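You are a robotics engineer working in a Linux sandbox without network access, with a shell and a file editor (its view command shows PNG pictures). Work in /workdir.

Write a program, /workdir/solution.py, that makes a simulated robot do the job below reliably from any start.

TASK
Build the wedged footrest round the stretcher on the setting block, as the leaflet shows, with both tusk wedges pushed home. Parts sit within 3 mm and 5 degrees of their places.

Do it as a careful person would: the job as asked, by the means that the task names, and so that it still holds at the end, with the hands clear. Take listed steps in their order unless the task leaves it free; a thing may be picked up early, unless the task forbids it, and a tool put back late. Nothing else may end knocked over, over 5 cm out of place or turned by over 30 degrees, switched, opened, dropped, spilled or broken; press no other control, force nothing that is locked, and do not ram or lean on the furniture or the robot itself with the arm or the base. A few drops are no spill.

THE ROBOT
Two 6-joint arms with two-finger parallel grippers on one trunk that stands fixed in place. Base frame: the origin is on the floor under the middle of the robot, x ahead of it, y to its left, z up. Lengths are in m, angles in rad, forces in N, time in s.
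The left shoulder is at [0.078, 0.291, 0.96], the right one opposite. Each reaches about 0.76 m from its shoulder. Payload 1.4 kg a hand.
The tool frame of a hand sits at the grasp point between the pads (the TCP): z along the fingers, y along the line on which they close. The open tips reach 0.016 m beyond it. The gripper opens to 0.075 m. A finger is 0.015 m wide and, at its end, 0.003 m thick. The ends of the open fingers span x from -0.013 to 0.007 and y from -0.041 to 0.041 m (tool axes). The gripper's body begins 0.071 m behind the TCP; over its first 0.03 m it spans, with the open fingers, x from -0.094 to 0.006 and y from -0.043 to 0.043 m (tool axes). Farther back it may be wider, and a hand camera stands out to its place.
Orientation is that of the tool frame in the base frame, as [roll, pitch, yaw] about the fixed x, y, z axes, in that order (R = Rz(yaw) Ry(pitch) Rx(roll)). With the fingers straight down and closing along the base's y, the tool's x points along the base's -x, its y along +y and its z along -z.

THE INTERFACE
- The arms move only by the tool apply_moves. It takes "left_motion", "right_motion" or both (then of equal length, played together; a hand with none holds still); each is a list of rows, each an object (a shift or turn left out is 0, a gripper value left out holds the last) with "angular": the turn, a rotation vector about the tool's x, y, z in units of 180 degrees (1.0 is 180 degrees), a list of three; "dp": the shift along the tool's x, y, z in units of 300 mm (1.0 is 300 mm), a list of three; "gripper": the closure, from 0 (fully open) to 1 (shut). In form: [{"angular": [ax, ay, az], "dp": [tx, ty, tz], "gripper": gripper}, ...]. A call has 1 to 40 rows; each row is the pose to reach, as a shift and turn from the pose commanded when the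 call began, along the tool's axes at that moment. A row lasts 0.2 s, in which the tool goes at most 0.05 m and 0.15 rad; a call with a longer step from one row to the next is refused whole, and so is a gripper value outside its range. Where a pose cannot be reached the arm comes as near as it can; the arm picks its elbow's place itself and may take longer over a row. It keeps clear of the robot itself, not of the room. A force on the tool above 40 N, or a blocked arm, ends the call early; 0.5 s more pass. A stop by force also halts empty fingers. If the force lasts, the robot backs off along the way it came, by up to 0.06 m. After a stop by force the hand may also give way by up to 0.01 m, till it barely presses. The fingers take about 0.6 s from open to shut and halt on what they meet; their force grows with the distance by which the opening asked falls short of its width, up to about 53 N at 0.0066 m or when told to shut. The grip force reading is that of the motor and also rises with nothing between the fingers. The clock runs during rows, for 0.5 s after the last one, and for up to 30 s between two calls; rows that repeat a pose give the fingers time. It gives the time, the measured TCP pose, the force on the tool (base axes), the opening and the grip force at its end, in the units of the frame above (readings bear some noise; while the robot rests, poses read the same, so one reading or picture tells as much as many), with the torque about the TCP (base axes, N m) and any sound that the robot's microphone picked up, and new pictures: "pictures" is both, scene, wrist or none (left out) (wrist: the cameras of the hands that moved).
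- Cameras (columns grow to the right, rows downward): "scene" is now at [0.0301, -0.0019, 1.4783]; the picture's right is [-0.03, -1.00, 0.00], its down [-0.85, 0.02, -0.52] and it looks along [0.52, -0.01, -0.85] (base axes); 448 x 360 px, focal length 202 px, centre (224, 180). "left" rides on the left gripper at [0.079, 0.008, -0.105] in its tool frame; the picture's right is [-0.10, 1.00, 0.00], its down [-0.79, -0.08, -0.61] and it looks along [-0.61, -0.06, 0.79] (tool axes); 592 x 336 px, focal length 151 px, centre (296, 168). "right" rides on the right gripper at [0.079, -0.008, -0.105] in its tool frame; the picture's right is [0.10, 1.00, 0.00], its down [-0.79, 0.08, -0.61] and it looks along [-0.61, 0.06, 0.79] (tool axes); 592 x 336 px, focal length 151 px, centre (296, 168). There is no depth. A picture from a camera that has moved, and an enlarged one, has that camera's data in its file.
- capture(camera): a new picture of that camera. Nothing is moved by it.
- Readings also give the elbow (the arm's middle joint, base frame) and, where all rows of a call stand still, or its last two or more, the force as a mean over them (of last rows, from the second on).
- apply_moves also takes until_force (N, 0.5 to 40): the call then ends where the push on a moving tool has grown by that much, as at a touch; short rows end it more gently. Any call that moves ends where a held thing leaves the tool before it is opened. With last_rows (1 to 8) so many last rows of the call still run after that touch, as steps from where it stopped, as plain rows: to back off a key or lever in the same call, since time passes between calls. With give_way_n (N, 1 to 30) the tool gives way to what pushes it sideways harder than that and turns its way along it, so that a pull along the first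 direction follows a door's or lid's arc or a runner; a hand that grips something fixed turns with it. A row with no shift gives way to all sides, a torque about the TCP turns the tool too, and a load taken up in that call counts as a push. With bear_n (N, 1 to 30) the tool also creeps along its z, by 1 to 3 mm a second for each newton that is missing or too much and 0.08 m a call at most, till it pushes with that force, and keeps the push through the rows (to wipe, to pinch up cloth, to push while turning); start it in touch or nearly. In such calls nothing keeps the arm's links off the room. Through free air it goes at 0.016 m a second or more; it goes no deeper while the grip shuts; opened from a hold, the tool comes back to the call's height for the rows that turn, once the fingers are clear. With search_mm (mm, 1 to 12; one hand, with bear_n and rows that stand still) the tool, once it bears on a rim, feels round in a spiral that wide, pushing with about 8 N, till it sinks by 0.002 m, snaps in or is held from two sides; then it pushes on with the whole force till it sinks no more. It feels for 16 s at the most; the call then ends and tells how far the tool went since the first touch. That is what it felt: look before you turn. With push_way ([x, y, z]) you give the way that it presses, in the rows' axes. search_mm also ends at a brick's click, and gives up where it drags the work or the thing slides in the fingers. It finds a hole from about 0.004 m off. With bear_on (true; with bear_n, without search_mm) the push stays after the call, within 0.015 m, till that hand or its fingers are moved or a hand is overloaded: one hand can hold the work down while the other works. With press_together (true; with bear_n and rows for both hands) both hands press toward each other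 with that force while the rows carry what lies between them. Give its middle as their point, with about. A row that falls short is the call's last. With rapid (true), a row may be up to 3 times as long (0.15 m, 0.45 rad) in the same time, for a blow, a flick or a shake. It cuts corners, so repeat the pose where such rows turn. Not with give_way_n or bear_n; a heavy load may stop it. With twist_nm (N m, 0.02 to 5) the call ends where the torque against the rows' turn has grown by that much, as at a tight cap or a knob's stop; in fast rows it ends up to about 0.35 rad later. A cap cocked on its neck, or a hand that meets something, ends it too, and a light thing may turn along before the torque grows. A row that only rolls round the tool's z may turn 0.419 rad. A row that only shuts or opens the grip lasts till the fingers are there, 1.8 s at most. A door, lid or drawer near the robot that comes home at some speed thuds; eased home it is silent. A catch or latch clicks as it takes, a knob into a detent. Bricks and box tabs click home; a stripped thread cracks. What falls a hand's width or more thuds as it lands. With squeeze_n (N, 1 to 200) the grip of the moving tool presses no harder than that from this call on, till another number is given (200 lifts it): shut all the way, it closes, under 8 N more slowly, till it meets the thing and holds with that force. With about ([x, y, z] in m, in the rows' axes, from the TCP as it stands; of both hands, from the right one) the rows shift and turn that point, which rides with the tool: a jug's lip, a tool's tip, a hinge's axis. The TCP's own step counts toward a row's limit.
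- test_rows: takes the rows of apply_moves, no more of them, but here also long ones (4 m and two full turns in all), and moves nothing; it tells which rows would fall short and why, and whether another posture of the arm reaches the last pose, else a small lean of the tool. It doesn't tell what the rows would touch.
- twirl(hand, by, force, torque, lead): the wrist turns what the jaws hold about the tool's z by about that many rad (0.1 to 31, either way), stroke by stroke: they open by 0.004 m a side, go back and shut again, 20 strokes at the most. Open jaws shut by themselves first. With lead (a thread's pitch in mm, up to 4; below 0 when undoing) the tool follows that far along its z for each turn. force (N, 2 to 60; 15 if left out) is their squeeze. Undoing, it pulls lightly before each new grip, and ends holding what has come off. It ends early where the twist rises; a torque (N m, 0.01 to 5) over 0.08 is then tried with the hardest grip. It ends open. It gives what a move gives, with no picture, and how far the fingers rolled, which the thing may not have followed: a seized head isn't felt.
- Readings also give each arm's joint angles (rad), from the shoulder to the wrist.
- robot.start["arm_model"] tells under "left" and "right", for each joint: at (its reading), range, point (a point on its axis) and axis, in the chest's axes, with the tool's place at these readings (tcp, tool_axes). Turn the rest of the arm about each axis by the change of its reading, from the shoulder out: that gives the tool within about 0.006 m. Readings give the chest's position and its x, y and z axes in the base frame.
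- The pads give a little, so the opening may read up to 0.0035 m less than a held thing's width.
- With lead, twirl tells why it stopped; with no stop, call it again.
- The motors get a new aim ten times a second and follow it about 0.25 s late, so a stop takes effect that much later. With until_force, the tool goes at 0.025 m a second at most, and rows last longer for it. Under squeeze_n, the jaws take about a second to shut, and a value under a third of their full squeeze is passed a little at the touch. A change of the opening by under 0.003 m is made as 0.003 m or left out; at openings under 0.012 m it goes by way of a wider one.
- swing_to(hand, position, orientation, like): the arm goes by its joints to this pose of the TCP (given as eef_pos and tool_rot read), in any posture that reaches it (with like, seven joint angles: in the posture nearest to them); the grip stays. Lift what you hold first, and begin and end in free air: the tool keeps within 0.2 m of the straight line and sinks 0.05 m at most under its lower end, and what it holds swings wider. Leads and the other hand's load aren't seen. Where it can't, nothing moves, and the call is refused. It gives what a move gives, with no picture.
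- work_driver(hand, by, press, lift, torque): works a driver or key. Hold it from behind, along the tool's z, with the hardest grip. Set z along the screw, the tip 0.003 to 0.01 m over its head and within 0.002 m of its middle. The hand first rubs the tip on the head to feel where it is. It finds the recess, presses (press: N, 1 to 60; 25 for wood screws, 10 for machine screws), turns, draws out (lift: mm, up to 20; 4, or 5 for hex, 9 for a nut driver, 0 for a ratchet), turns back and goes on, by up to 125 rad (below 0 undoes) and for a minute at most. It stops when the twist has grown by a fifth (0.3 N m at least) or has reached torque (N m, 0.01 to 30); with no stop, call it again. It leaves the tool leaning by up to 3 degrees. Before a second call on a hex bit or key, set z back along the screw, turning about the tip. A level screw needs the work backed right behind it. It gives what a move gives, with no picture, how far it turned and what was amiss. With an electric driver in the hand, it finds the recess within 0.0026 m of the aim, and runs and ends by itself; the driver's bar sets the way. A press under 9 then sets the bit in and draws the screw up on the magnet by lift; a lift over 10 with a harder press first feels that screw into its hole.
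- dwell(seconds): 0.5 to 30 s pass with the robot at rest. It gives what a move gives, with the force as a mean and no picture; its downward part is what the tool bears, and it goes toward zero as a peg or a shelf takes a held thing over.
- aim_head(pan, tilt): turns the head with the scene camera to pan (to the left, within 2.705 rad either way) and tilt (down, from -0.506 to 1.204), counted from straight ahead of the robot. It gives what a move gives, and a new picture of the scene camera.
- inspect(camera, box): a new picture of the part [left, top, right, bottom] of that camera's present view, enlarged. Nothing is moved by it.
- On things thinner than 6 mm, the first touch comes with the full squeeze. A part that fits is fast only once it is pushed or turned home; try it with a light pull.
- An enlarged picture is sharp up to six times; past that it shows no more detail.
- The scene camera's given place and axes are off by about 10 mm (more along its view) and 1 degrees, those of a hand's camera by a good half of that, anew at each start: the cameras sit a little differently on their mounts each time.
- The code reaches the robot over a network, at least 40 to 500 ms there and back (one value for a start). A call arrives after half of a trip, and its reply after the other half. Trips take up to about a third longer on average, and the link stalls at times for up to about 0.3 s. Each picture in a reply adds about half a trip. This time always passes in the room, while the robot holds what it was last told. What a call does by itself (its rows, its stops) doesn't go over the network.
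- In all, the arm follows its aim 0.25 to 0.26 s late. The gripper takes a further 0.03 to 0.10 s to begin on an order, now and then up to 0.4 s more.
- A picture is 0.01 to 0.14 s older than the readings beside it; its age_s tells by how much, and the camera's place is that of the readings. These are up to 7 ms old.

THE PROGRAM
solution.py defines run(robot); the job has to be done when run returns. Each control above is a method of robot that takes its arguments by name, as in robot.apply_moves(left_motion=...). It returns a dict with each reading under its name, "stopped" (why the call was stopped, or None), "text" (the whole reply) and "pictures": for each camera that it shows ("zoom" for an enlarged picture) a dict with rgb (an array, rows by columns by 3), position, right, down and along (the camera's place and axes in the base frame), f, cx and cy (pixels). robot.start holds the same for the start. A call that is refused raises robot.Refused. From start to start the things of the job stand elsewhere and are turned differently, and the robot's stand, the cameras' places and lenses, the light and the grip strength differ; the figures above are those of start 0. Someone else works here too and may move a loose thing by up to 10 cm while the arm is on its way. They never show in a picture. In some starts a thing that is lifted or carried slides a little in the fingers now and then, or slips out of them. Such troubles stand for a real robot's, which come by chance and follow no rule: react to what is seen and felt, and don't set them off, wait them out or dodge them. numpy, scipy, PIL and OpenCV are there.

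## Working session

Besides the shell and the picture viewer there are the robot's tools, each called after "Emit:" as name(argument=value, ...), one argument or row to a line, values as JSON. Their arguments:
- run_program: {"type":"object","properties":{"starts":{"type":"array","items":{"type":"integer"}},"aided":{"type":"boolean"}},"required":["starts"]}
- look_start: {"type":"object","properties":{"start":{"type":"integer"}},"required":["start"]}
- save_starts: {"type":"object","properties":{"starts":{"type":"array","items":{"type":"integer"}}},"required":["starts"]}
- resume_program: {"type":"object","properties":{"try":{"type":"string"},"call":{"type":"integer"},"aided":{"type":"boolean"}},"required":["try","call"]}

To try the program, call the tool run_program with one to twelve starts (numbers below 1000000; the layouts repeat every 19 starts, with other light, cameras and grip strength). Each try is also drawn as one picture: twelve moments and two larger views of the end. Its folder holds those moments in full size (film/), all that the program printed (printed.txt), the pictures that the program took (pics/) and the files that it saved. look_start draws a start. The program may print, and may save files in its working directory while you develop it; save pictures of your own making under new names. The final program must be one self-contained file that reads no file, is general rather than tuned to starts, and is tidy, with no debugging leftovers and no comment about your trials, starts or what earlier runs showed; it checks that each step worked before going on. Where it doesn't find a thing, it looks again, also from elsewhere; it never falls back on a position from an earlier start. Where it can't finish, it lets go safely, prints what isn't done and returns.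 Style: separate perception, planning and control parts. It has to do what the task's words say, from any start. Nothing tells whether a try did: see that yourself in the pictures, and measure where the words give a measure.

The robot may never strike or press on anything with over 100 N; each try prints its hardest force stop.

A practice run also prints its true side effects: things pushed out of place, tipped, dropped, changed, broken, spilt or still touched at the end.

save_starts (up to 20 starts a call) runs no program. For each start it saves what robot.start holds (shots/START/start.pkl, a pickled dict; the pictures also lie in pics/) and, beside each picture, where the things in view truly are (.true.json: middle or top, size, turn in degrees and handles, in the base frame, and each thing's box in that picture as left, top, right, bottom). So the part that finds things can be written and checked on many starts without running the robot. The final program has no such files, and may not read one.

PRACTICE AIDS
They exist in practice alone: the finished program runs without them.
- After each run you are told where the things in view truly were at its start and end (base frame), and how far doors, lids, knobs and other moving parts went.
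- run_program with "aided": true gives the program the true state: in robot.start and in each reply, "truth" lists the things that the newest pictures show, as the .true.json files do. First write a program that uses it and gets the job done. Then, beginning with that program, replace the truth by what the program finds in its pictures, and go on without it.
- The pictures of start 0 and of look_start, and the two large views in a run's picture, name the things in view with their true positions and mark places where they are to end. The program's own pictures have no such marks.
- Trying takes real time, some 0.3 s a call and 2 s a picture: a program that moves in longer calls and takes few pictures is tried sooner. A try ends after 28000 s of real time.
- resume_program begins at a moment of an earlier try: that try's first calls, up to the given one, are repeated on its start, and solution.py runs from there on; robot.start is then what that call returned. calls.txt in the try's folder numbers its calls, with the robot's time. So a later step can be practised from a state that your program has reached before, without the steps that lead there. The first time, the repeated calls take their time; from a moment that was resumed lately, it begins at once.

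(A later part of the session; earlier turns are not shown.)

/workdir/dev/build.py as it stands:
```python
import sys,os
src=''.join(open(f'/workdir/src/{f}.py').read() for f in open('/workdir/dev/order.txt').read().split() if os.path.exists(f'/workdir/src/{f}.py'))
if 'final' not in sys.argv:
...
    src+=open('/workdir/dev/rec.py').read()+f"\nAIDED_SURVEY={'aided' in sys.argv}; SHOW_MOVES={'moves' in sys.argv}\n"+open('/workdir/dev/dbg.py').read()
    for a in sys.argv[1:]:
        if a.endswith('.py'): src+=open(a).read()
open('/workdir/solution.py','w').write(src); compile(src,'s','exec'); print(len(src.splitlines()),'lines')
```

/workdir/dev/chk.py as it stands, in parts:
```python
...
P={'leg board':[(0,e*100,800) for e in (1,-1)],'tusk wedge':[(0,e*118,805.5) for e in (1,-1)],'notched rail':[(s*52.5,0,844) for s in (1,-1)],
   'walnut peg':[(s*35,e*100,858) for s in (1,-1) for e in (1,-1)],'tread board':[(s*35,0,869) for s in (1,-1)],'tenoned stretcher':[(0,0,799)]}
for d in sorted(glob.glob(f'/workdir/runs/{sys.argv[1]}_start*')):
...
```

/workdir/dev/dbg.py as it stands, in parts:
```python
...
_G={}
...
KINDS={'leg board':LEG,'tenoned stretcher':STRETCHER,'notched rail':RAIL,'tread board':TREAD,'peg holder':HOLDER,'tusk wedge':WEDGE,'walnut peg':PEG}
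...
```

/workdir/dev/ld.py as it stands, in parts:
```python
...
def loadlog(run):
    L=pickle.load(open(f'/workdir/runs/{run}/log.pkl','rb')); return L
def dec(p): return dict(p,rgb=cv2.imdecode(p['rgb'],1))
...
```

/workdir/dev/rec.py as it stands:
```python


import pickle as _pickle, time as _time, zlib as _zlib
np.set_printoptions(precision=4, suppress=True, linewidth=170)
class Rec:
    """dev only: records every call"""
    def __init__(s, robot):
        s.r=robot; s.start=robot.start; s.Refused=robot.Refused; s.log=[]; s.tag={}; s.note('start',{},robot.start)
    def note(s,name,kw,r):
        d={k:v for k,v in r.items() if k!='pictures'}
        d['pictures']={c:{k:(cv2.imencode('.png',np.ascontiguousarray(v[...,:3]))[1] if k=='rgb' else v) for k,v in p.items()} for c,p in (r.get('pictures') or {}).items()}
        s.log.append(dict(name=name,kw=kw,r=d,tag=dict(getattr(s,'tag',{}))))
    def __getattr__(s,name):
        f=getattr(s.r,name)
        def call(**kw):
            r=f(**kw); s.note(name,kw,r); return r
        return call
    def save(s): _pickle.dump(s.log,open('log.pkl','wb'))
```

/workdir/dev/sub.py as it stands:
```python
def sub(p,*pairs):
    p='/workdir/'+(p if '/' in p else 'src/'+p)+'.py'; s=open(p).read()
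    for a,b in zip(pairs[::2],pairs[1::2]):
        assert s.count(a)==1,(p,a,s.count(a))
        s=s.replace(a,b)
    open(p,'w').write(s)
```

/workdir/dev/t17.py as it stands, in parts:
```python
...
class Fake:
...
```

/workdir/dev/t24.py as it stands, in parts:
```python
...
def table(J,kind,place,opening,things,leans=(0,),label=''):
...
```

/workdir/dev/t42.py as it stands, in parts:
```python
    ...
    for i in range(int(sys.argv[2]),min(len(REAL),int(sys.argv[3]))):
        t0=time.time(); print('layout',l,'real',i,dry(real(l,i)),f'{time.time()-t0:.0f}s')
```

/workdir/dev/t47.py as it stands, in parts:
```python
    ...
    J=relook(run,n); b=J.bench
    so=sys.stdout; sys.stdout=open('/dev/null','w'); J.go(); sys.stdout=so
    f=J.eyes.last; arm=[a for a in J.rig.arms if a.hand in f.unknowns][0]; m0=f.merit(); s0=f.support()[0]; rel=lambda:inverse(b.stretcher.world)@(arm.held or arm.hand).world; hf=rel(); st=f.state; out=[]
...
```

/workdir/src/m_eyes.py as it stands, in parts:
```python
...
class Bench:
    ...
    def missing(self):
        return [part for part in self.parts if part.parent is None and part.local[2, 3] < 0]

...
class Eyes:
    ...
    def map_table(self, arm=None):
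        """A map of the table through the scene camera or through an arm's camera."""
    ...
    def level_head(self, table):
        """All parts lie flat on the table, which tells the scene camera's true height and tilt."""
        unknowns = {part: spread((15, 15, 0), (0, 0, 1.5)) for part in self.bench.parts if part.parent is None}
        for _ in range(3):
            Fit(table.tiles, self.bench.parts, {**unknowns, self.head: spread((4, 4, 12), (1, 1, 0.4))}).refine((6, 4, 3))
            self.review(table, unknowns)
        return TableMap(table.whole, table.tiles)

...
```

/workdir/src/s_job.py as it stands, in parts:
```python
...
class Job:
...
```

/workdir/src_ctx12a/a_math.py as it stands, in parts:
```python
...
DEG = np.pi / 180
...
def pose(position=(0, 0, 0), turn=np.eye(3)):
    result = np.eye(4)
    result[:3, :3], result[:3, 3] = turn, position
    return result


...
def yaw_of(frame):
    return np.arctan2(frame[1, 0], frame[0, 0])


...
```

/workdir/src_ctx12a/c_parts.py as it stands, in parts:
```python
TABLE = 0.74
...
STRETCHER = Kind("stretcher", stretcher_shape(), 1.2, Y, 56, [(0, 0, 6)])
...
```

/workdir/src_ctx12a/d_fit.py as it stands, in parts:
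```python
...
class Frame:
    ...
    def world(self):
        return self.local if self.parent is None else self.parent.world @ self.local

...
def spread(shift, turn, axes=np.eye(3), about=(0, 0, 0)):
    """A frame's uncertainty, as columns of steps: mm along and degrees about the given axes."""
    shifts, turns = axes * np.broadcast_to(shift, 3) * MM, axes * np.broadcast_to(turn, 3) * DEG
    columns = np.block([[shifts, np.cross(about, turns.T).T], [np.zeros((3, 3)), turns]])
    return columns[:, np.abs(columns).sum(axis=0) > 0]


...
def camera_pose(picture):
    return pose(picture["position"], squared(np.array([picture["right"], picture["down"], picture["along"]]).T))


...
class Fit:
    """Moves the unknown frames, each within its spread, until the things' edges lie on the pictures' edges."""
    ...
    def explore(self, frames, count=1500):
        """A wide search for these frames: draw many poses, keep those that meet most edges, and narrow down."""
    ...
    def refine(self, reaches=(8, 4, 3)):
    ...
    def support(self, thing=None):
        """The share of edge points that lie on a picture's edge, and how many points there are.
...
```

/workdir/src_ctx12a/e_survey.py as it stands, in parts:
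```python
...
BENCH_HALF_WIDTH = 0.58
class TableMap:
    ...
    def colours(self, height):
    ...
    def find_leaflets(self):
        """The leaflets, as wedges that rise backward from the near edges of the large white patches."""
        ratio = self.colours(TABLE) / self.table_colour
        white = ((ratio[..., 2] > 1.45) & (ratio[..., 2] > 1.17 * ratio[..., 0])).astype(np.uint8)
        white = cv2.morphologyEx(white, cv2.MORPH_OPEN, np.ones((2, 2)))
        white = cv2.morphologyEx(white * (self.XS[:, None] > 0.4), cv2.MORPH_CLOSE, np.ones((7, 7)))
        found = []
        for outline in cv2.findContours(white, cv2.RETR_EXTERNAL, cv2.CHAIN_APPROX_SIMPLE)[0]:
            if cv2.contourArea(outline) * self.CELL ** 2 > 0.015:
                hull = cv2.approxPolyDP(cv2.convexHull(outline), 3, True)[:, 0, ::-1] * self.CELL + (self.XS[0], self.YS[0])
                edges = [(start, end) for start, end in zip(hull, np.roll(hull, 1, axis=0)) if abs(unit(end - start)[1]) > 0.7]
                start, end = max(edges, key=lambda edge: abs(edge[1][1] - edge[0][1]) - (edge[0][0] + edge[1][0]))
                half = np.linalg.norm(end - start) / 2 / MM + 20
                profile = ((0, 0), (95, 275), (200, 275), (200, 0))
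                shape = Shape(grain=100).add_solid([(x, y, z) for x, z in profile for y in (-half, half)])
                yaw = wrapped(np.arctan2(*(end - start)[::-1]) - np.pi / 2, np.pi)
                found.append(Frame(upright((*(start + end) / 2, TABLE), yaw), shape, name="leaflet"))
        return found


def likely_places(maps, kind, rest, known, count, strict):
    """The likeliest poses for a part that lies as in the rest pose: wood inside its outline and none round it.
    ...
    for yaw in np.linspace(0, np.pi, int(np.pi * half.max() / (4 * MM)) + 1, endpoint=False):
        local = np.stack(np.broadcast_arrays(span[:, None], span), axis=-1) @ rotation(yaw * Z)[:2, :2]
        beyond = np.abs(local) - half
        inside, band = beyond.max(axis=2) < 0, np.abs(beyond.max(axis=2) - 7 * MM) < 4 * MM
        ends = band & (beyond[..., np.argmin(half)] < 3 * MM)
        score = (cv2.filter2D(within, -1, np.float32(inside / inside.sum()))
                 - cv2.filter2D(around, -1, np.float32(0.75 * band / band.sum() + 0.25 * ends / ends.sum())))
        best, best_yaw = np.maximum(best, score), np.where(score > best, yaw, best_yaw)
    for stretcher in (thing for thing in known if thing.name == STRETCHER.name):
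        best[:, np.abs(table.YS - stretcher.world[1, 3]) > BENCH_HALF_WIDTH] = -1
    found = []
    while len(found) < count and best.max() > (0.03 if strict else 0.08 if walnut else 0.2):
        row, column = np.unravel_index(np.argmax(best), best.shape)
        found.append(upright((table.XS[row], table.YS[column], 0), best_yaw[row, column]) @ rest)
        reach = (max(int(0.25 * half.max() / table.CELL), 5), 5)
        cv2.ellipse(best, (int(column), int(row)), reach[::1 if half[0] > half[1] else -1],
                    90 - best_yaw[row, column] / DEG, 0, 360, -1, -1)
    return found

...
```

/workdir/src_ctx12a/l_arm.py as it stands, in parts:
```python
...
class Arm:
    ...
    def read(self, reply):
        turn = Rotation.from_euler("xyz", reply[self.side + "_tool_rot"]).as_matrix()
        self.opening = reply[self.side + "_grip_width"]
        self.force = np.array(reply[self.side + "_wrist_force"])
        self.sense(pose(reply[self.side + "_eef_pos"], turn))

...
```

View /workdir/v/a.png

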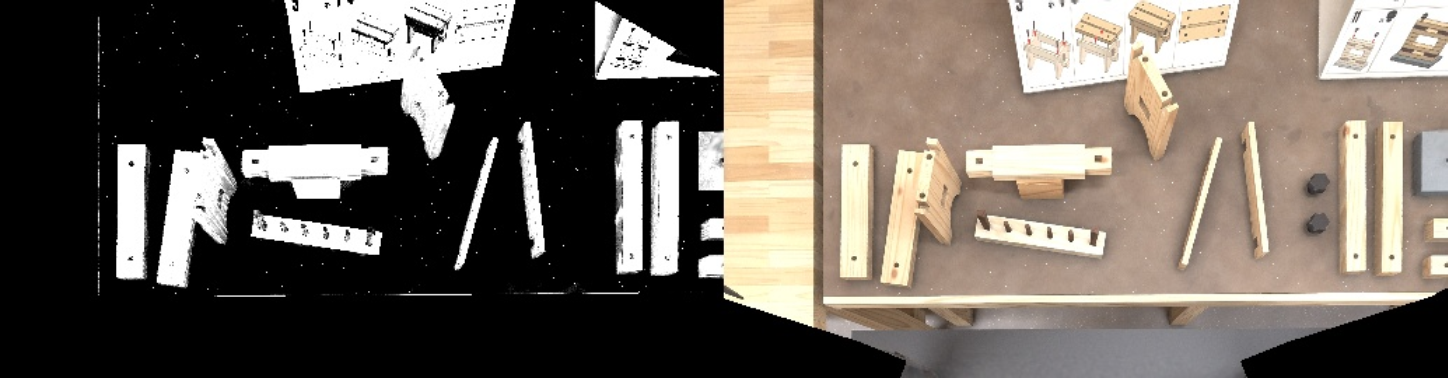

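```bash
cd /workdir; cat > dev/t51.py <<'E'
"""replay the first survey of runs: t51.py runs..."""
exec(open('/workdir/dev/ld.py').read())
import os; os.chdir('/tmp')
def survey(run,verbose=False):
    L=loadlog(run); st=dict(L[0]['r']); st['pictures']={k:dec(p) for k,p in st['pictures'].items()}
    _G['rec']=F=Fake(st); J=Job(F); b=J.bench
    k=next(i for i,l in enumerate(L) if l['name']=='aim_head')
    for a in J.rig.arms: a.read(L[k]['r'])
    J.eyes.samples['scene']=dec(L[k]['r']['pictures']['scene']); J.eyes.head.local=camera_pose(J.eyes.samples['scene'])
    it=iter(L[k+1:]); J.eyes.enlarge=lambda *a:dec(next(it)['r']['pictures']['zoom']); J.eyes.aim_head=lambda *a:None
    J.truth=[t for l in L[k:k+10] for t in l['r'].get('truth',[])]
    return J
if __name__=='__main__':
  for run in sys.argv[1:]:
    J=survey(run); b=J.bench; table=J.eyes.map_table(); b.leaflets=table.find_leaflets(); part=b.stretcher
    for place in likely_places([table],part.kind,pose(part.kind.lies_at*Z),b.leaflets,6,False):
        part.local=place
        fit=Fit(table.tiles,[part,b.block],{part:spread((5,5,3),(0.5,0.5,0.35/np.ptp(part.shape.skin)),place[:3,:3])},b.leaflets)
        print(np.round(place[:3,3]*1e3),np.round(fit.explore([part],600).refine((5,3)).support(),2),np.round(part.local[:3,3]*1e3),np.round(fit.support(b.block),2))
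E
python3 dev/t51.py 036_start156 035_start137 2>&1 | tail -20
```

```text
[0] map None
[417. 427. 799.] [  0.68 242.  ] [421. 428. 797.] [0. 0.]
[ 435. -620.  799.] [  0.64 225.  ] [ 432. -616.  796.] [0. 0.]
[387. 331. 799.] [  0.62 448.  ] [387. 336. 792.] [0. 0.]
[ 438. -548.  799.] [  0.59 222.  ] [ 436. -553.  804.] [0. 0.]
[363.  52. 799.] [  0.6 213. ] [360.  55. 798.] [0. 0.]
[411. 340. 799.] [  0.58 427.  ] [407. 334. 793.] [0. 0.]
[0] map None
[507. 100. 799.] [  1. 270.] [511. 100. 794.] [0. 0.]
[426. 463. 799.] [  0.66 223.  ] [431. 465. 793.] [0. 0.]
[417. 361. 799.] [  0.61 406.  ] [410. 364. 797.] [0. 0.]
[ 420. -554.  799.] [  0.59 232.  ] [ 422. -551.  796.] [0. 0.]
[507.  64. 799.] [  0.55 264.  ] [510.  85. 795.] [0. 0.]
[363.  85. 799.] [  0.51 218.  ] [362.  85. 796.] [0. 0.]
```

```bash
cd /workdir; cat > dev/t52.py <<'E'
exec(open('/workdir/dev/t51.py').read().split("if __name__")[0])
out=[]
for run in sys.argv[1:]:
    J=survey(run); b=J.bench; self=table=J.eyes.map_table(); ls=table.find_leaflets()
    print([(np.round(l.local[:2,3]*1e3),round(yaw_of(l.local)/DEG),round(l.shape.high[1]*1e3)) for l in ls])
    ratio = self.colours(TABLE) / self.table_colour
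    white = ((ratio[..., 2] > 1.45) & (ratio[..., 2] > 1.17 * ratio[..., 0])).astype(np.uint8)
    out.append(np.hstack([np.clip(table.colours(TABLE)[...,::-1],0,255),np.repeat(255*white[...,None],3,2)])[::-1,::-1].astype(np.uint8))
    print(np.round(table.table_colour[130,260]),np.round(table.colours(TABLE)[150,295:305].mean(0)),np.round(table.colours(TABLE)[245:255,250:290].reshape(-1,3).max(0)))
cv2.imwrite('/workdir/v/a.png',np.vstack(out))
E
python3 dev/t52.py 036_start156 035_start137 2>&1 | tail -20
```

```text
[0] map None
[(array([ 738., -664.]), 1, 157), (array([ 734., -106.]), 8, 236), (array([536.,  50.]), 3, 145)]
[162. 140. 124.] [259. 259. 238.] [260. 260. 260.]
[0] map None
[(array([723., -66.]), 6, 230), (array([ 708., -635.]), -2, 185), (array([ 471., -734.]), 0, 86)]
[140. 126. 120.] [278. 264. 244.] [284. 282. 285.]
```

View /workdir/v/a.png

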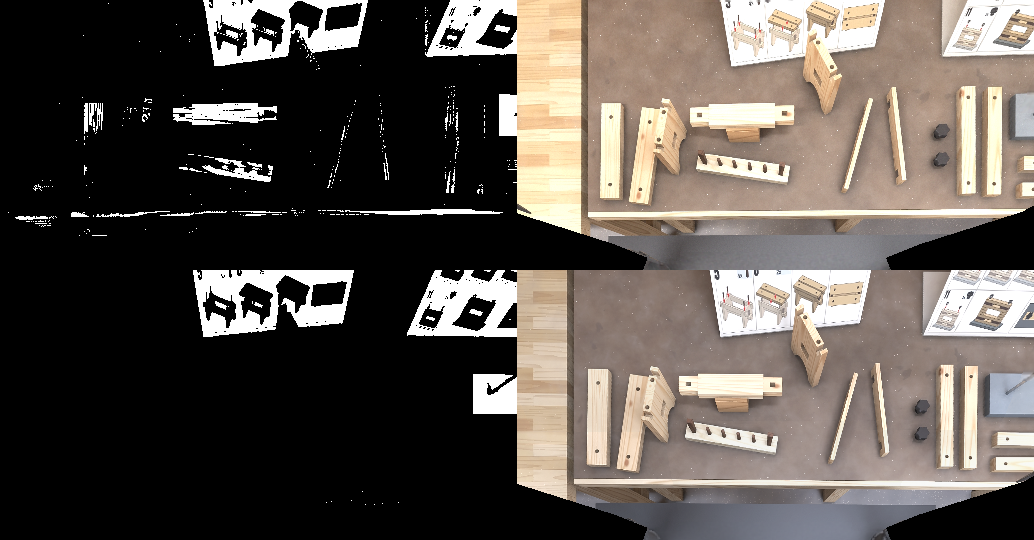

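```bash
cd /workdir; cat > /tmp/e.py <<'E'
exec(open('dev/sub.py').read())
sub('e_survey','''        """The leaflets, as wedges that rise backward from the near edges of the large white patches."""
''','''        """The leaflets, as wedges that rise backward from the near edges of the large white patches.

        They are so tall that their patches reach the map's far edge, unlike that of wood in glaring light.
        """
''','''            if cv2.contourArea(outline) * self.CELL ** 2 > 0.015:
''','''            if cv2.contourArea(outline) * self.CELL ** 2 > 0.015 and self.XS[outline[..., 1].max()] > self.XS[-1] - 0.06:
''','''    for stretcher in (thing for thing in known if thing.name == STRETCHER.name):
        best[:, np.abs(table.YS - stretcher.world[1, 3]) > BENCH_HALF_WIDTH] = -1
''','''    middle = next((thing.world[1, 3] for thing in known if thing.name == STRETCHER.name), 0.0)
    best[:, np.abs(table.YS - middle) > BENCH_HALF_WIDTH * (0.6 if kind is STRETCHER else 1)] = -1
''')
E
python3 /tmp/e.py; python3 dev/build.py moves; cat > dev/t53.py <<'E'
"""survey with altered exposure: t53.py gains runs..."""
exec(open('/workdir/dev/t51.py').read().split("if __name__")[0])
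import functools; loadlog=functools.lru_cache(1)(loadlog); dec0=dec
GAINS=dict(n=(1,1,1),b=(1.2,1.2,1.2),w=(1.25,1.17,1.08),c=(1.05,1.12,1.22),d=(0.6,0.6,0.6))
for run in sys.argv[2:]:
  for g in sys.argv[1]:
    def dec(p):
        p=dec0(p); p['rgb']=np.clip(p['rgb']*np.array(GAINS[g]),0,255).astype(np.uint8); return p
    t0=time.time(); J=survey(run); b=J.bench; so=sys.stdout; sys.stdout=open('/dev/null','w')
    try: table=J.eyes.level_head(J.survey())
    except (Trouble,StopIteration) as e: sys.stdout=so; print(run,g,'FAIL',repr(e),flush=True); continue
    sys.stdout=so
    T=[t for l in loadlog(run)[:34] for t in l['r'].get('truth',[])]; S=[t for t in T if t['name']=='tenoned stretcher'][0]; off=b.stretcher.world[:2,3]-S['centre'][:2]; bad=[]
    for p in b.parts:
        if p.parent is None:
            d=min([np.linalg.norm(p.world[:2,3]-off-t['centre'][:2]) for t in T if KINDS.get(t['name']) is p.kind]+[9])
            if p in b.missing(): bad.append('missing '+p.name)
            elif d>0.02: bad.append(f'WRONG {p.name} {d*1e3:.0f}')
    print(run,g,np.round(off*1e3),bad,[(round(l.local[0,3]*1e3),round(l.local[1,3]*1e3),round(yaw_of(l.local)/DEG),round(l.shape.high[1]*1e3)) for l in b.leaflets],f'{time.time()-t0:.0f}s',flush=True)
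E
(timeout 560 python3 dev/t53.py nbw 036_start156 036_start151 036_start154 036_start149 035_start139 035_start140 > /tmp/o1.txt 2>&1 &) ; timeout 560 python3 dev/t53.py nbw 034_start131 034_start136 034_start145 035_start142 035_start143 035_start144 > /tmp/o2.txt 2>&1; sleep 15; cat /tmp/o1.txt /tmp/o2.txt
```

```text
2714 lines
036_start156 n [  2. -20.] [] [(738, -664, 1, 157), (734, -106, 8, 236)] 74s
036_start156 b [  2. -20.] [] [(738, -664, 1, 157), (696, -49, -3, 178)] 66s
036_start156 w [  1. -20.] ['missing leg'] [(738, -664, 1, 157), (684, -47, -8, 177)] 71s
036_start151 n [-8.  2.] [] [(585, -679, 0, 142), (540, -206, 0, 227)] 52s
036_start151 b [-8.  2.] [] [(583, -679, -1, 142), (540, -206, 0, 227)] 61s
036_start151 w [-8.  2.] ['missing leg'] [(583, -679, -1, 142), (524, -126, -7, 149)] 62s
036_start154 n [ 8. 14.] ['missing tread'] [(619, -628, 0, 193), (600, 82, 12, 229)] 67s
036_start154 b [ 7. 14.] ['missing tread'] [(619, -628, 0, 193), (586, 101, 10, 207)] 67s
034_start131 n [-4.  4.] [] [(753, -635, 1, 185), (753, -92, 8, 229)] 47s
034_start131 b [-4.  4.] [] [(753, -635, 1, 185), (753, -92, 8, 229)] 38s
034_start131 w [-4.  4.] [] [(753, -635, 1, 185), (753, -92, 8, 229)] 43s
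034_start136 n [0. 6.] [] [(722, -179, 8, 217)] 49s
034_start136 b [0. 7.] ['missing leg', 'missing tread'] [(669, -167, 22, 249)] 78s
034_start136 w [0. 7.] ['missing leg', 'missing tread'] [(669, -167, 22, 249)] 81s
034_start145 n [-16.  -8.] [] [(732, -694, 0, 126), (738, -127, -3, 229)] 45s
034_start145 b [-16.  -8.] [] [(732, -694, 0, 126), (738, -127, -3, 229)] 42s
034_start145 w [-16.  -8.] [] [(732, -694, 0, 126), (738, -127, -3, 229)] 47s
035_start142 n [9. 2.] [] [(657, -184, 5, 229)] 47s
```

```bash
cd /workdir; ls; wc -l src/*; cat dev/build.py
```

```text
dev
mont.py
pics
runs
shots
solution.py
src
src_ctx10
src_ctx12a
src_ctx8
start0
v
    98 src/a_math.py
    98 src/b_shape.py
    24 src/c_hand.py
   116 src/c_parts.py
    37 src/c_parts0.py
   358 src/d_fit.py
   212 src/e_survey.py
    89 src/k_kin.py
   254 src/l_arm.py
   279 src/m_eyes.py
   429 src/p_plan.py
   453 src/r_skill.py
   193 src/s_job.py
  2640 total
import sys,os
src=''.join(open(f'/workdir/src/{f}.py').read() for f in open('/workdir/dev/order.txt').read().split() if os.path.exists(f'/workdir/src/{f}.py'))
if 'final' not in sys.argv:
    for a in ("        fit.undo()\n        return places","        if fit.support()[0] < 0.6:"):
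        assert src.count(a)==1; src=src.replace(a,"        self.last = fit\n"+a)
    src+=open('/workdir/dev/rec.py').read()+f"\nAIDED_SURVEY={'aided' in sys.argv}; SHOW_MOVES={'moves' in sys.argv}\n"+open('/workdir/dev/dbg.py').read()
    for a in sys.argv[1:]:
        if a.endswith('.py'): src+=open(a).read()
open('/workdir/solution.py','w').write(src); compile(src,'s','exec'); print(len(src.splitlines()),'lines')
```

```bash
cd /workdir; cat src/e_survey.py
```

```text
# ======================================================================================
# Perception: a map of the table
# ======================================================================================

NOWHERE = pose(-100 * Z)
BENCH_HALF_WIDTH = 0.58


class TableMap:
    """The table as from straight above, put together from a whole view and enlarged tiles of it."""

    CELL = 3 * MM
    XS, YS = np.arange(0.09, 0.9, CELL), np.arange(-0.8, 0.75, CELL)

    def __init__(self, whole, tiles):
        self.whole, self.tiles = whole, tiles
        self.layers, self.gains, self.bare = {}, [1.0], None
        for tile in tiles:
            (first, _), (second, inside) = (self.project(view, TABLE) for view in (whole, tile))
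            self.gains.append(np.median(first[inside] / second[inside], axis=0) if inside.any() else 1.0)
        self.table_colour, self.plain = self.find_table()
        self.top = cv2.fillConvexPoly(np.zeros_like(self.plain), cv2.convexHull(cv2.findNonZero(self.plain)), 1) > 0

    def points(self, height):
        return np.stack(np.broadcast_arrays(self.XS[:, None], self.YS, height), axis=-1)

    def cells(self, points):
        """Column and row in the map."""
        return (np.asarray(points)[..., 1::-1] - (self.YS[0], self.XS[0])) / self.CELL

    def project(self, view, height):
        pixels, depth = view.project(self.points(height))
        return view.sample(view.rgb, pixels).astype(np.float32) + 5, view.contains(pixels, depth, 0)

    def colours(self, height):
        if height not in self.layers:
            self.layers[height] = np.zeros((len(self.XS), len(self.YS), 3), np.float32)
            for view, gain in zip([self.whole, *self.tiles], self.gains):
                colours, inside = self.project(view, height)
                self.layers[height][inside] = (colours * gain)[inside]
            for screen in self.whole.screens:
                hidden = hidden_by(screen, self.whole.camera.world[:3, 3], self.points(height).reshape(-1, 3), 2 * MM)
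                self.layers[height][hidden.reshape(inside.shape)] = 0
        return self.layers[height]

    def find_table(self):
        """The table's colour, which changes smoothly with the light, and the cells in which it shows."""
        tone = np.log(cv2.GaussianBlur(self.colours(TABLE), (0, 0), 1) + 1)
        x, y, _ = np.moveaxis(self.points(TABLE), -1, 0)
        terms = np.stack([x ** 0, x, y], axis=-1)
        middle = (np.abs(x - 0.5) < 0.17) & (np.abs(y) < 0.45) & (tone.min(axis=2) > 1)
        plain = middle & (tone.sum(axis=2) < np.percentile(tone.sum(axis=2)[middle], 60))
        for _ in range(3):
            smooth = terms @ np.linalg.lstsq(terms[plain][::7], tone[plain][::7], rcond=None)[0]
            off = tone - smooth
            alike = (np.abs(off.mean(axis=2) + 0.05) < 0.25) & (np.abs(off[..., 0] - off[..., 2]) < 0.12)
            alike = cv2.morphologyEx(alike.astype(np.uint8), cv2.MORPH_OPEN, np.ones((5, 5)))
            labels = cv2.connectedComponents(alike, connectivity=4)[1]
            plain = np.isin(labels, labels[middle & (labels > 0)])
        return np.exp(smooth), plain.astype(np.uint8)

    def wood(self, height, walnut=False):
        """From 0 to 1: how much each cell looks like wood.

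        Pine is paler than the table or, in shade, yellower. Walnut is redder, and no paler.
        """
        off = np.log((self.colours(height) + 1) / self.table_colour)
        if walnut:
            return np.clip(np.minimum((off @ (1, -1.5, 0.5) - 0.05) / 0.07, (0.3 - off.mean(axis=2)) / 0.2), 0, 1)
        return np.clip(np.maximum((off.mean(axis=2) - 0.17) / 0.15, (off @ (0.5, 0.5, -1) - 0.07) / 0.1), 0, 1)

    def covered(self, things, height):
        """The cells in which these things show."""
        mask, eye = np.zeros((len(self.XS), len(self.YS)), np.uint8), self.whole.camera.world[:3, 3]
        for thing in things:
            sights = apply(thing.world, thing.shape.skin) - eye
            points = eye + sights * ((height - eye[2]) / np.minimum(sights[:, 2:], -0.05))
            cv2.fillConvexPoly(mask, cv2.convexHull(np.round(self.cells(points)).astype(np.int32)), 1)
        return mask > 0

    def mark_bare(self, parts):
        """For each cell, how far it is from where the table isn't seen to be bare. The parts don't count."""
        free = self.plain | cv2.dilate(self.covered(parts, TABLE).astype(np.uint8), np.ones((11, 11)))
        free = cv2.morphologyEx(free, cv2.MORPH_CLOSE, np.ones((5, 5))) * self.top
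        self.bare = cv2.distanceTransform(np.pad(free[1:-1, 1:-1], 1), cv2.DIST_L2, 3) * self.CELL

    def evidence(self, heights, known, walnut):
        """For each cell, whether unknown wood fills it between the heights: 1 if so, 0 if not, a half if that doesn't show."""
        return np.min([np.where(self.covered(known, height) | ~self.colours(height).any(axis=2), 0.5 - 0.4 * walnut,
                                self.wood(height, walnut)) for height in heights], axis=0)

    def find_leaflets(self):
        """The leaflets, as wedges that rise backward from the near edges of the large white patches.

        They are so tall that their patches reach the map's far edge, unlike that of wood in glaring light.
        """
        ratio = self.colours(TABLE) / self.table_colour
        white = ((ratio[..., 2] > 1.45) & (ratio[..., 2] > 1.17 * ratio[..., 0])).astype(np.uint8)
        white = cv2.morphologyEx(white, cv2.MORPH_OPEN, np.ones((2, 2)))
        white = cv2.morphologyEx(white * (self.XS[:, None] > 0.4), cv2.MORPH_CLOSE, np.ones((7, 7)))
        found = []
        for outline in cv2.findContours(white, cv2.RETR_EXTERNAL, cv2.CHAIN_APPROX_SIMPLE)[0]:
            if cv2.contourArea(outline) * self.CELL ** 2 > 0.015 and self.XS[outline[..., 1].max()] > self.XS[-1] - 0.06:
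                hull = cv2.approxPolyDP(cv2.convexHull(outline), 3, True)[:, 0, ::-1] * self.CELL + (self.XS[0], self.YS[0])
                edges = [(start, end) for start, end in zip(hull, np.roll(hull, 1, axis=0)) if abs(unit(end - start)[1]) > 0.7]
                start, end = max(edges, key=lambda edge: abs(edge[1][1] - edge[0][1]) - (edge[0][0] + edge[1][0]))
                half = np.linalg.norm(end - start) / 2 / MM + 20
                profile = ((0, 0), (95, 275), (200, 275), (200, 0))
                shape = Shape(grain=100).add_solid([(x, y, z) for x, z in profile for y in (-half, half)])
                yaw = wrapped(np.arctan2(*(end - start)[::-1]) - np.pi / 2, np.pi)
                found.append(Frame(upright((*(start + end) / 2, TABLE), yaw), shape, name="leaflet"))
        return found


def likely_places(maps, kind, rest, known, count, strict):
    """The likeliest poses for a part that lies as in the rest pose: wood inside its outline and none round it.

    In a strict search only what shows of the top counts, which brings out half hidden parts.
    """
    table, corners = maps[0], apply(rest, kind.shape.box_corners())
    half, (low, high) = corners[:, :2].max(axis=0), (corners[:, 2].min(), corners[:, 2].max())
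    walnut = kind.proper in IN_HOLDER
    masks = [thing for thing in known if not walnut or thing.name in (PEG.name, WEDGE.name, "leaflet")]
    layers = [each.evidence([high] if strict else [low + 0.3 * (high - low), high], masks, walnut) for each in maps]
    wood = np.where((np.min(layers, axis=0) < 0.5) & (not walnut), np.min(layers, axis=0), np.max(layers, axis=0))
    taken = gaps(table.points((low + high) / 2), masks, 5 * MM) < -2 * MM
    wood = np.where(table.top, wood, 0.3).astype(np.float32)
    around, within = np.maximum(wood - 0.5 * strict, 0), np.where(taken, -1, wood - 0.5 * strict)
    span = np.arange(-int(np.hypot(*half) / table.CELL) - 5, int(np.hypot(*half) / table.CELL) + 6) * table.CELL
    best, best_yaw = np.full(wood.shape, -1.0), np.zeros(wood.shape)
    for yaw in np.linspace(0, np.pi, int(np.pi * half.max() / (4 * MM)) + 1, endpoint=False):
        local = np.stack(np.broadcast_arrays(span[:, None], span), axis=-1) @ rotation(yaw * Z)[:2, :2]
        beyond = np.abs(local) - half
        inside, band = beyond.max(axis=2) < 0, np.abs(beyond.max(axis=2) - 7 * MM) < 4 * MM
        ends = band & (beyond[..., np.argmin(half)] < 3 * MM)
        score = (cv2.filter2D(within, -1, np.float32(inside / inside.sum()))
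                 - cv2.filter2D(around, -1, np.float32(0.75 * band / band.sum() + 0.25 * ends / ends.sum())))
        best, best_yaw = np.maximum(best, score), np.where(score > best, yaw, best_yaw)
    middle = next((thing.world[1, 3] for thing in known if thing.name == STRETCHER.name), 0.0)
    best[:, np.abs(table.YS - middle) > BENCH_HALF_WIDTH * (0.6 if kind is STRETCHER else 1)] = -1
    found = []
    while len(found) < count and best.max() > (0.03 if strict else 0.08 if walnut else 0.2):
        row, column = np.unravel_index(np.argmax(best), best.shape)
        found.append(upright((table.XS[row], table.YS[column], 0), best_yaw[row, column]) @ rest)
        reach = (max(int(0.25 * half.max() / table.CELL), 5), 5)
        cv2.ellipse(best, (int(column), int(row)), reach[::1 if half[0] > half[1] else -1],
                    90 - best_yaw[row, column] / DEG, 0, 360, -1, -1)
    return found


def find_parts(maps, missing, everything):
    """Look on the maps for the missing parts, the clearest first: each find helps to tell the rest apart.

    What rides on a part is looked for along with it. Those that are not found are left NOWHERE.
    """
    missing, table = list(missing), maps[-1]
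    rounds = ((6, False, 1, 0.9), (10, True, 1.5, 0.88), (16, False, 2, 0.85), (20, True, 2, 0.82), (36, False, 2, 0.8))
    for count, strict, width, least in rounds:
        known = [thing for thing in everything if not any(thing.rides_on(part) for part in missing)]
        trials = []
        for part in {part.kind: part for part in missing}.values():
            group = [thing for thing in everything if thing.rides_on(part)]
            shifts, turns = (5 * width ** 1.5, 5 * width, 3), (0.5, 0.5, width * 0.35 / np.ptp(part.shape.skin))
            for place in likely_places(maps, part.kind, pose(part.kind.lies_at * Z), known, count, strict):
                for half_turns in range(1 + (len(group) > 1)):
                    part.local = turned_about(place, place[:3, 3], half_turns * np.pi * Z)
                    fit = Fit(table.tiles, group, {part: spread(shifts, turns, place[:3, :3])}, known)
                    share, points = fit.explore([part], 600).refine((5, 3)).support()
                    trials.append((share * min(1, points / 60), part.kind, part.local))
        for share, kind, place in sorted(trials, key=lambda trial: -trial[0]):
            part = next((part for part in missing if part.kind is kind), None)
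            filling = apply(place, np.vstack([kind.shape.skin, kind.shape.skin / 2]))
            if part and share > least and gaps(filling, known).min() > -4 * MM:
                sight = place[:3, 3] - table.whole.camera.world[:3, 3]
                part.local = upright(place[:3, 3] + sight * (kind.lies_at - place[2, 3]) / sight[2], yaw_of(place))
                missing.remove(part)
                known += [thing for thing in everything if thing.rides_on(part)]
    for part in missing:
        part.local = NOWHERE


def guesses_for(maps, proper, known):
    """Kinds and poses in which a part may have come to rest any way up, on the table or on other things."""
    eye, guesses = maps[-1].whole.camera.world[:3, 3], []
    for kind, lift in itertools.product([proper, *proper.fallen], (0, 18 * MM)):
        for place in likely_places(maps, kind, pose((kind.lies_at + lift) * Z), known, 2, False):
            sight = unit(place[:3, 3] - eye)
            before = shifted(place, -0.17 * sight)
            landed = shifted(before, free_fall(apply(before, kind.shape.skin[::3]), known, sight))
            for spot, half_turns in itertools.product((place, landed), (0, 1)):
                guess = Part(kind, turned_about(spot, spot[:3, 3], half_turns * np.pi * Z))
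                if not any(other is kind and guess.is_near(earlier, 7 * MM) for other, earlier in guesses):
                    guesses.append((kind, guess.local))
    return guesses


def contest(views, part, guesses, things):
    """Fit the part to the views from each guess and leave it at the best. Returns that fit's merit and share."""
    group, trials = [thing for thing in things if thing.rides_on(part)], [(0, 0, part.kind, NOWHERE)]
    twins = [thing for thing in things if thing.name == part.name and thing is not part]
    for kind, place in guesses:
        part.become(kind)
        part.local = place
        fit = Fit(views, group, {part: any_way(part, 6)}, things, 3).explore([part], 800).refine((6, 4, 3))
        if gaps(apply(part.local, kind.shape.skin / 2), twins).min() > -2 * MM:
            trials.append((fit.merit(), fit.support()[0], kind, part.local))
    merit, share, kind, place = max(trials, key=lambda trial: trial[0])
    part.become(kind)
    part.local = place
    return merit, share
```

```bash
cd /workdir; cat src/s_job.py; cat dev/t53.py; cat dev/t52.py
```

```text
# ======================================================================================
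# Planning: the steps of the leaflet
# ======================================================================================

class Job:
    TRIES = 6

    def __init__(self, robot):
        self.rig, self.bench = Rig(robot), Bench()
        self.eyes, self.planner = Eyes(self.rig, self.bench), Planner(self.rig, self.bench)
        self.skills = Skills(self.rig, self.bench, self.eyes, self.planner)

    def survey(self):
        """Find the parts on a map of the table; with the head turned otherwise, if the stretcher doesn't show."""
        bench = self.bench
        for pan, tilt in ((0.0, 1.05), (0.25, 0.95), (-0.25, 0.95)):
            self.eyes.aim_head(pan, tilt)
            table = self.eyes.map_table()
            bench.leaflets = table.find_leaflets()
            find_parts([table], bench.missing(), bench.things())
            if bench.stretcher not in bench.missing():
                return table
        raise Trouble("the stretcher is not to be seen")

    def prepare(self):
        bench = self.bench
        for arm in self.rig.arms:
            self.eyes.calibrate(arm)
        self.rig.travel({arm: [arm.angles_for(self.skills.resting_pose(arm))[0]] for arm in self.rig.arms})
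        bench.table = self.eyes.level_head(self.survey())
        if bench.stretcher.world[0, 1] < 0:
            bench.stretcher.local = bench.stretcher.local @ STRETCHER.symmetries[1]
        bench.block.attach(None)
        for arm in self.rig.arms:
            self.skills.orient(arm)
        self.put_in_order(bench.missing())

    def put_in_order(self, lost):
        """Seek the parts that are not where they were thought to be, and put right those that have tumbled."""
        bench, holder_place = self.bench, self.bench.holder.world
        for part in bench.parts:
            part.doubted = (part.doubted or part in lost) and part is not bench.stretcher
        for part in bench.parts:
            if part.doubted:
                self.skills.seek(part)
        if bench.holder_home is None or not bench.holder.is_near(holder_place, 12 * MM):
            bench.holder_home = bench.holder.world
        bench.table.mark_bare(bench.parts)
        for part in sorted((part for part in bench.parts if part.tumbled), key=lambda part: -part.world[2, 3]):
            self.tidy(part)

    def take_stock(self):
        """With both hands out of the way, see where everything is now."""
        bench = self.bench
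        for arm in self.rig.arms:
            self.skills.give_up(arm)
        bench.table = self.eyes.map_table()
        loose = [part for part in bench.parts if part.parent is None and not part.doubted]
        self.put_in_order(self.eyes.review(bench.table, loose))

    def tidy(self, part):
        """Bring a tumbled part back into the holder or on the table, the right way up."""
        self.uncover(part)
        if part.kind is part.kind.proper:
            if self.shift(part, lambda: True):
                return
        else:
            plan = self.planner.plan_righting(part)
            if plan:
                self.skills.stand_up(*plan)
                return
        raise NoWay(f"the fallen {part.name} can't be picked up")

    def shift(self, part, good):
        """Put a part down elsewhere, so that good() holds. Tells whether there was such a spot."""
        move = self.planner.plan_shift(part, good)
        if move:
            self.skills.pick(move)
            self.skills.deliver(move)
        return move is not None

    def uncover(self, part):
        """If a neighbour keeps the fingers from the part, put that neighbour elsewhere."""
        bench, planner, skin = self.bench, self.planner, apply(part.world, part.shape.skin)
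        neighbours = [other for other in bench.parts if other.parent is None and other not in (part, bench.stretcher)]
        for other in sorted(neighbours, key=lambda other: gaps(skin, [other], 0.2).min())[:3]:
            if planner.can_take(part):
                break
            if planner.can_take(part, [thing for thing in bench.things() if not thing.rides_on(other)]):
                self.shift(other, lambda: planner.stays_handy(other) and planner.can_take(part))

    def clear_site(self):
        bench, planner = self.bench, self.planner
        for part in (*bench.loose(RAIL), *bench.loose(TREAD), bench.holder):
            if planner.in_the_way(part) or not planner.stays_handy(part):
                self.uncover(part)
                if not self.shift(part, lambda: planner.stays_handy(part)) and planner.in_the_way(part):
                    if not self.shift(part, lambda: True):
                        raise NoWay(f"the {part.name} can't be got out of the way")

    def choose(self, seat):
        """The handiest move of a loose part to this seat. If there is none that is handy, a part is first laid better."""
        bench, planner, kind = self.bench, self.planner, seat[0]
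        others = [other for other in SEATS if other[0] is kind and other != seat]
        parts = [part for part in bench.loose(kind) if part not in map(bench.occupant, others)]
        later = [other for other in others if not bench.occupant(other)]
        moves = sorted(filter(None, (planner.plan_fitting(part, seat) for part in parts)), key=lambda move: move.cost)
        handy = [move for move in moves if not move.is_awkward()]
        if handy:
            return next((move for move in handy
                         if planner.can_serve([part for part in parts if part is not move.part], later)), handy[0])
        for part in parts:
            self.uncover(part)
            suits = functools.partial(planner.is_handy, part, seat)
            if suits() or self.shift(part, suits) or (part.parent and not moves and self.shift(part.parent, suits)):
                moves = list(filter(None, [planner.plan_fitting(part, seat)]))
                break
        if not moves:
            raise NoWay(f"there is no way to bring a {kind.name} to its place")
        return moves[0]

    def fit_legs(self):
        self.clear_site()
        places = {}
        for arm in self.rig.arms:
            seat = (LEG, -arm.sign, 0)
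            leg = self.bench.occupant(seat)
            move = self.planner.plan_fitting(leg, seat) if leg else self.choose(seat)
            if move is None:
                raise NoWay("the fingers do not get at a leg")
            places[arm] = move.place
            if leg:
                self.skills.grasp(move)
            else:
                self.skills.pick(move)
            self.skills.thread_leg(arm, move.place)
        self.skills.close_legs(places)

    def fit(self, seat, afresh):
        """Fill the seat. A part that sits there badly is pressed down or, to begin afresh, taken out and put in again."""
        bench, part = self.bench, self.bench.occupant(seat)
        if seat[0] is LEG:
            self.fit_legs()
            return
        move = self.choose(seat) if part is None else afresh and self.planner.plan_fitting(part, seat)
        if move:
            self.skills.pick(move)
            self.skills.insert(move)
        if not bench.is_done(seat) or (seat[0] is WEDGE and bench.height_in(seat) > 1.2 * MM):
            self.skills.press(seat, *self.planner.plan_press(seat))

    def build(self):
        self.prepare()
        self.carry_on()

    def carry_on(self):
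        """Fill the seats in their order. After a trouble, take stock and try again: with narrower margins or another grip."""
        failures, cautions, troubled = dict.fromkeys(SEATS, 0), dict.fromkeys(SEATS, 1.0), False
        while self.bench.open_seats() and max(failures.values()) < self.TRIES:
            seat = self.bench.open_seats()[0]
            self.planner.caution = cautions[seat]
            try:
                if troubled:
                    self.take_stock()
                troubled = False
                self.fit(seat, failures[seat] % 2 == 1)
                if not self.bench.is_done(seat):
                    raise Trouble(f"a {seat[0].name} does not sit in its place")
            except Trouble as trouble:
                print("Trouble:", trouble)
                failures[seat], troubled = failures[seat] + 1, True
                if isinstance(trouble, NoWay):
                    cautions[seat] = max(0.65 * cautions[seat], 0.3)
                elif failures[seat] > 1:
                    self.planner.shunned += [arm.hand.world for arm in self.rig.arms]

    def finish(self):
        for arm in self.rig.arms:
            self.skills.give_up(arm)
        left = [seat[0].name for seat in self.bench.open_seats()]
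        print("Not done. Parts not in their places: " + ", ".join(left) if left else "The footrest is built.")


def run(robot):
    job = Job(robot)
    try:
        job.build()
    except Trouble as trouble:
        print("Trouble:", trouble)
    finally:
        job.finish()
"""survey with altered exposure: t53.py gains runs..."""
exec(open('/workdir/dev/t51.py').read().split("if __name__")[0])
import functools; loadlog=functools.lru_cache(1)(loadlog); dec0=dec
GAINS=dict(n=(1,1,1),b=(1.2,1.2,1.2),w=(1.25,1.17,1.08),c=(1.05,1.12,1.22),d=(0.6,0.6,0.6))
for run in sys.argv[2:]:
  for g in sys.argv[1]:
    def dec(p):
        p=dec0(p); p['rgb']=np.clip(p['rgb']*np.array(GAINS[g]),0,255).astype(np.uint8); return p
    t0=time.time(); J=survey(run); b=J.bench; so=sys.stdout; sys.stdout=open('/dev/null','w')
    try: table=J.eyes.level_head(J.survey())
    except (Trouble,StopIteration) as e: sys.stdout=so; print(run,g,'FAIL',repr(e),flush=True); continue
    sys.stdout=so
    T=[t for l in loadlog(run)[:34] for t in l['r'].get('truth',[])]; S=[t for t in T if t['name']=='tenoned stretcher'][0]; off=b.stretcher.world[:2,3]-S['centre'][:2]; bad=[]
    for p in b.parts:
        if p.parent is None:
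            d=min([np.linalg.norm(p.world[:2,3]-off-t['centre'][:2]) for t in T if KINDS.get(t['name']) is p.kind]+[9])
            if p in b.missing(): bad.append('missing '+p.name)
            elif d>0.02: bad.append(f'WRONG {p.name} {d*1e3:.0f}')
    print(run,g,np.round(off*1e3),bad,[(round(l.local[0,3]*1e3),round(l.local[1,3]*1e3),round(yaw_of(l.local)/DEG),round(l.shape.high[1]*1e3)) for l in b.leaflets],f'{time.time()-t0:.0f}s',flush=True)
exec(open('/workdir/dev/t51.py').read().split("if __name__")[0])
out=[]
for run in sys.argv[1:]:
    J=survey(run); b=J.bench; self=table=J.eyes.map_table(); ls=table.find_leaflets()
    print([(np.round(l.local[:2,3]*1e3),round(yaw_of(l.local)/DEG),round(l.shape.high[1]*1e3)) for l in ls])
    ratio = self.colours(TABLE) / self.table_colour
    white = ((ratio[..., 2] > 1.45) & (ratio[..., 2] > 1.17 * ratio[..., 0])).astype(np.uint8)
    out.append(np.hstack([np.clip(table.colours(TABLE)[...,::-1],0,255),np.repeat(255*white[...,None],3,2)])[::-1,::-1].astype(np.uint8))
    print(np.round(table.table_colour[130,260]),np.round(table.colours(TABLE)[150,295:305].mean(0)),np.round(table.colours(TABLE)[245:255,250:290].reshape(-1,3).max(0)))
cv2.imwrite('/workdir/v/a.png',np.vstack(out))
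```

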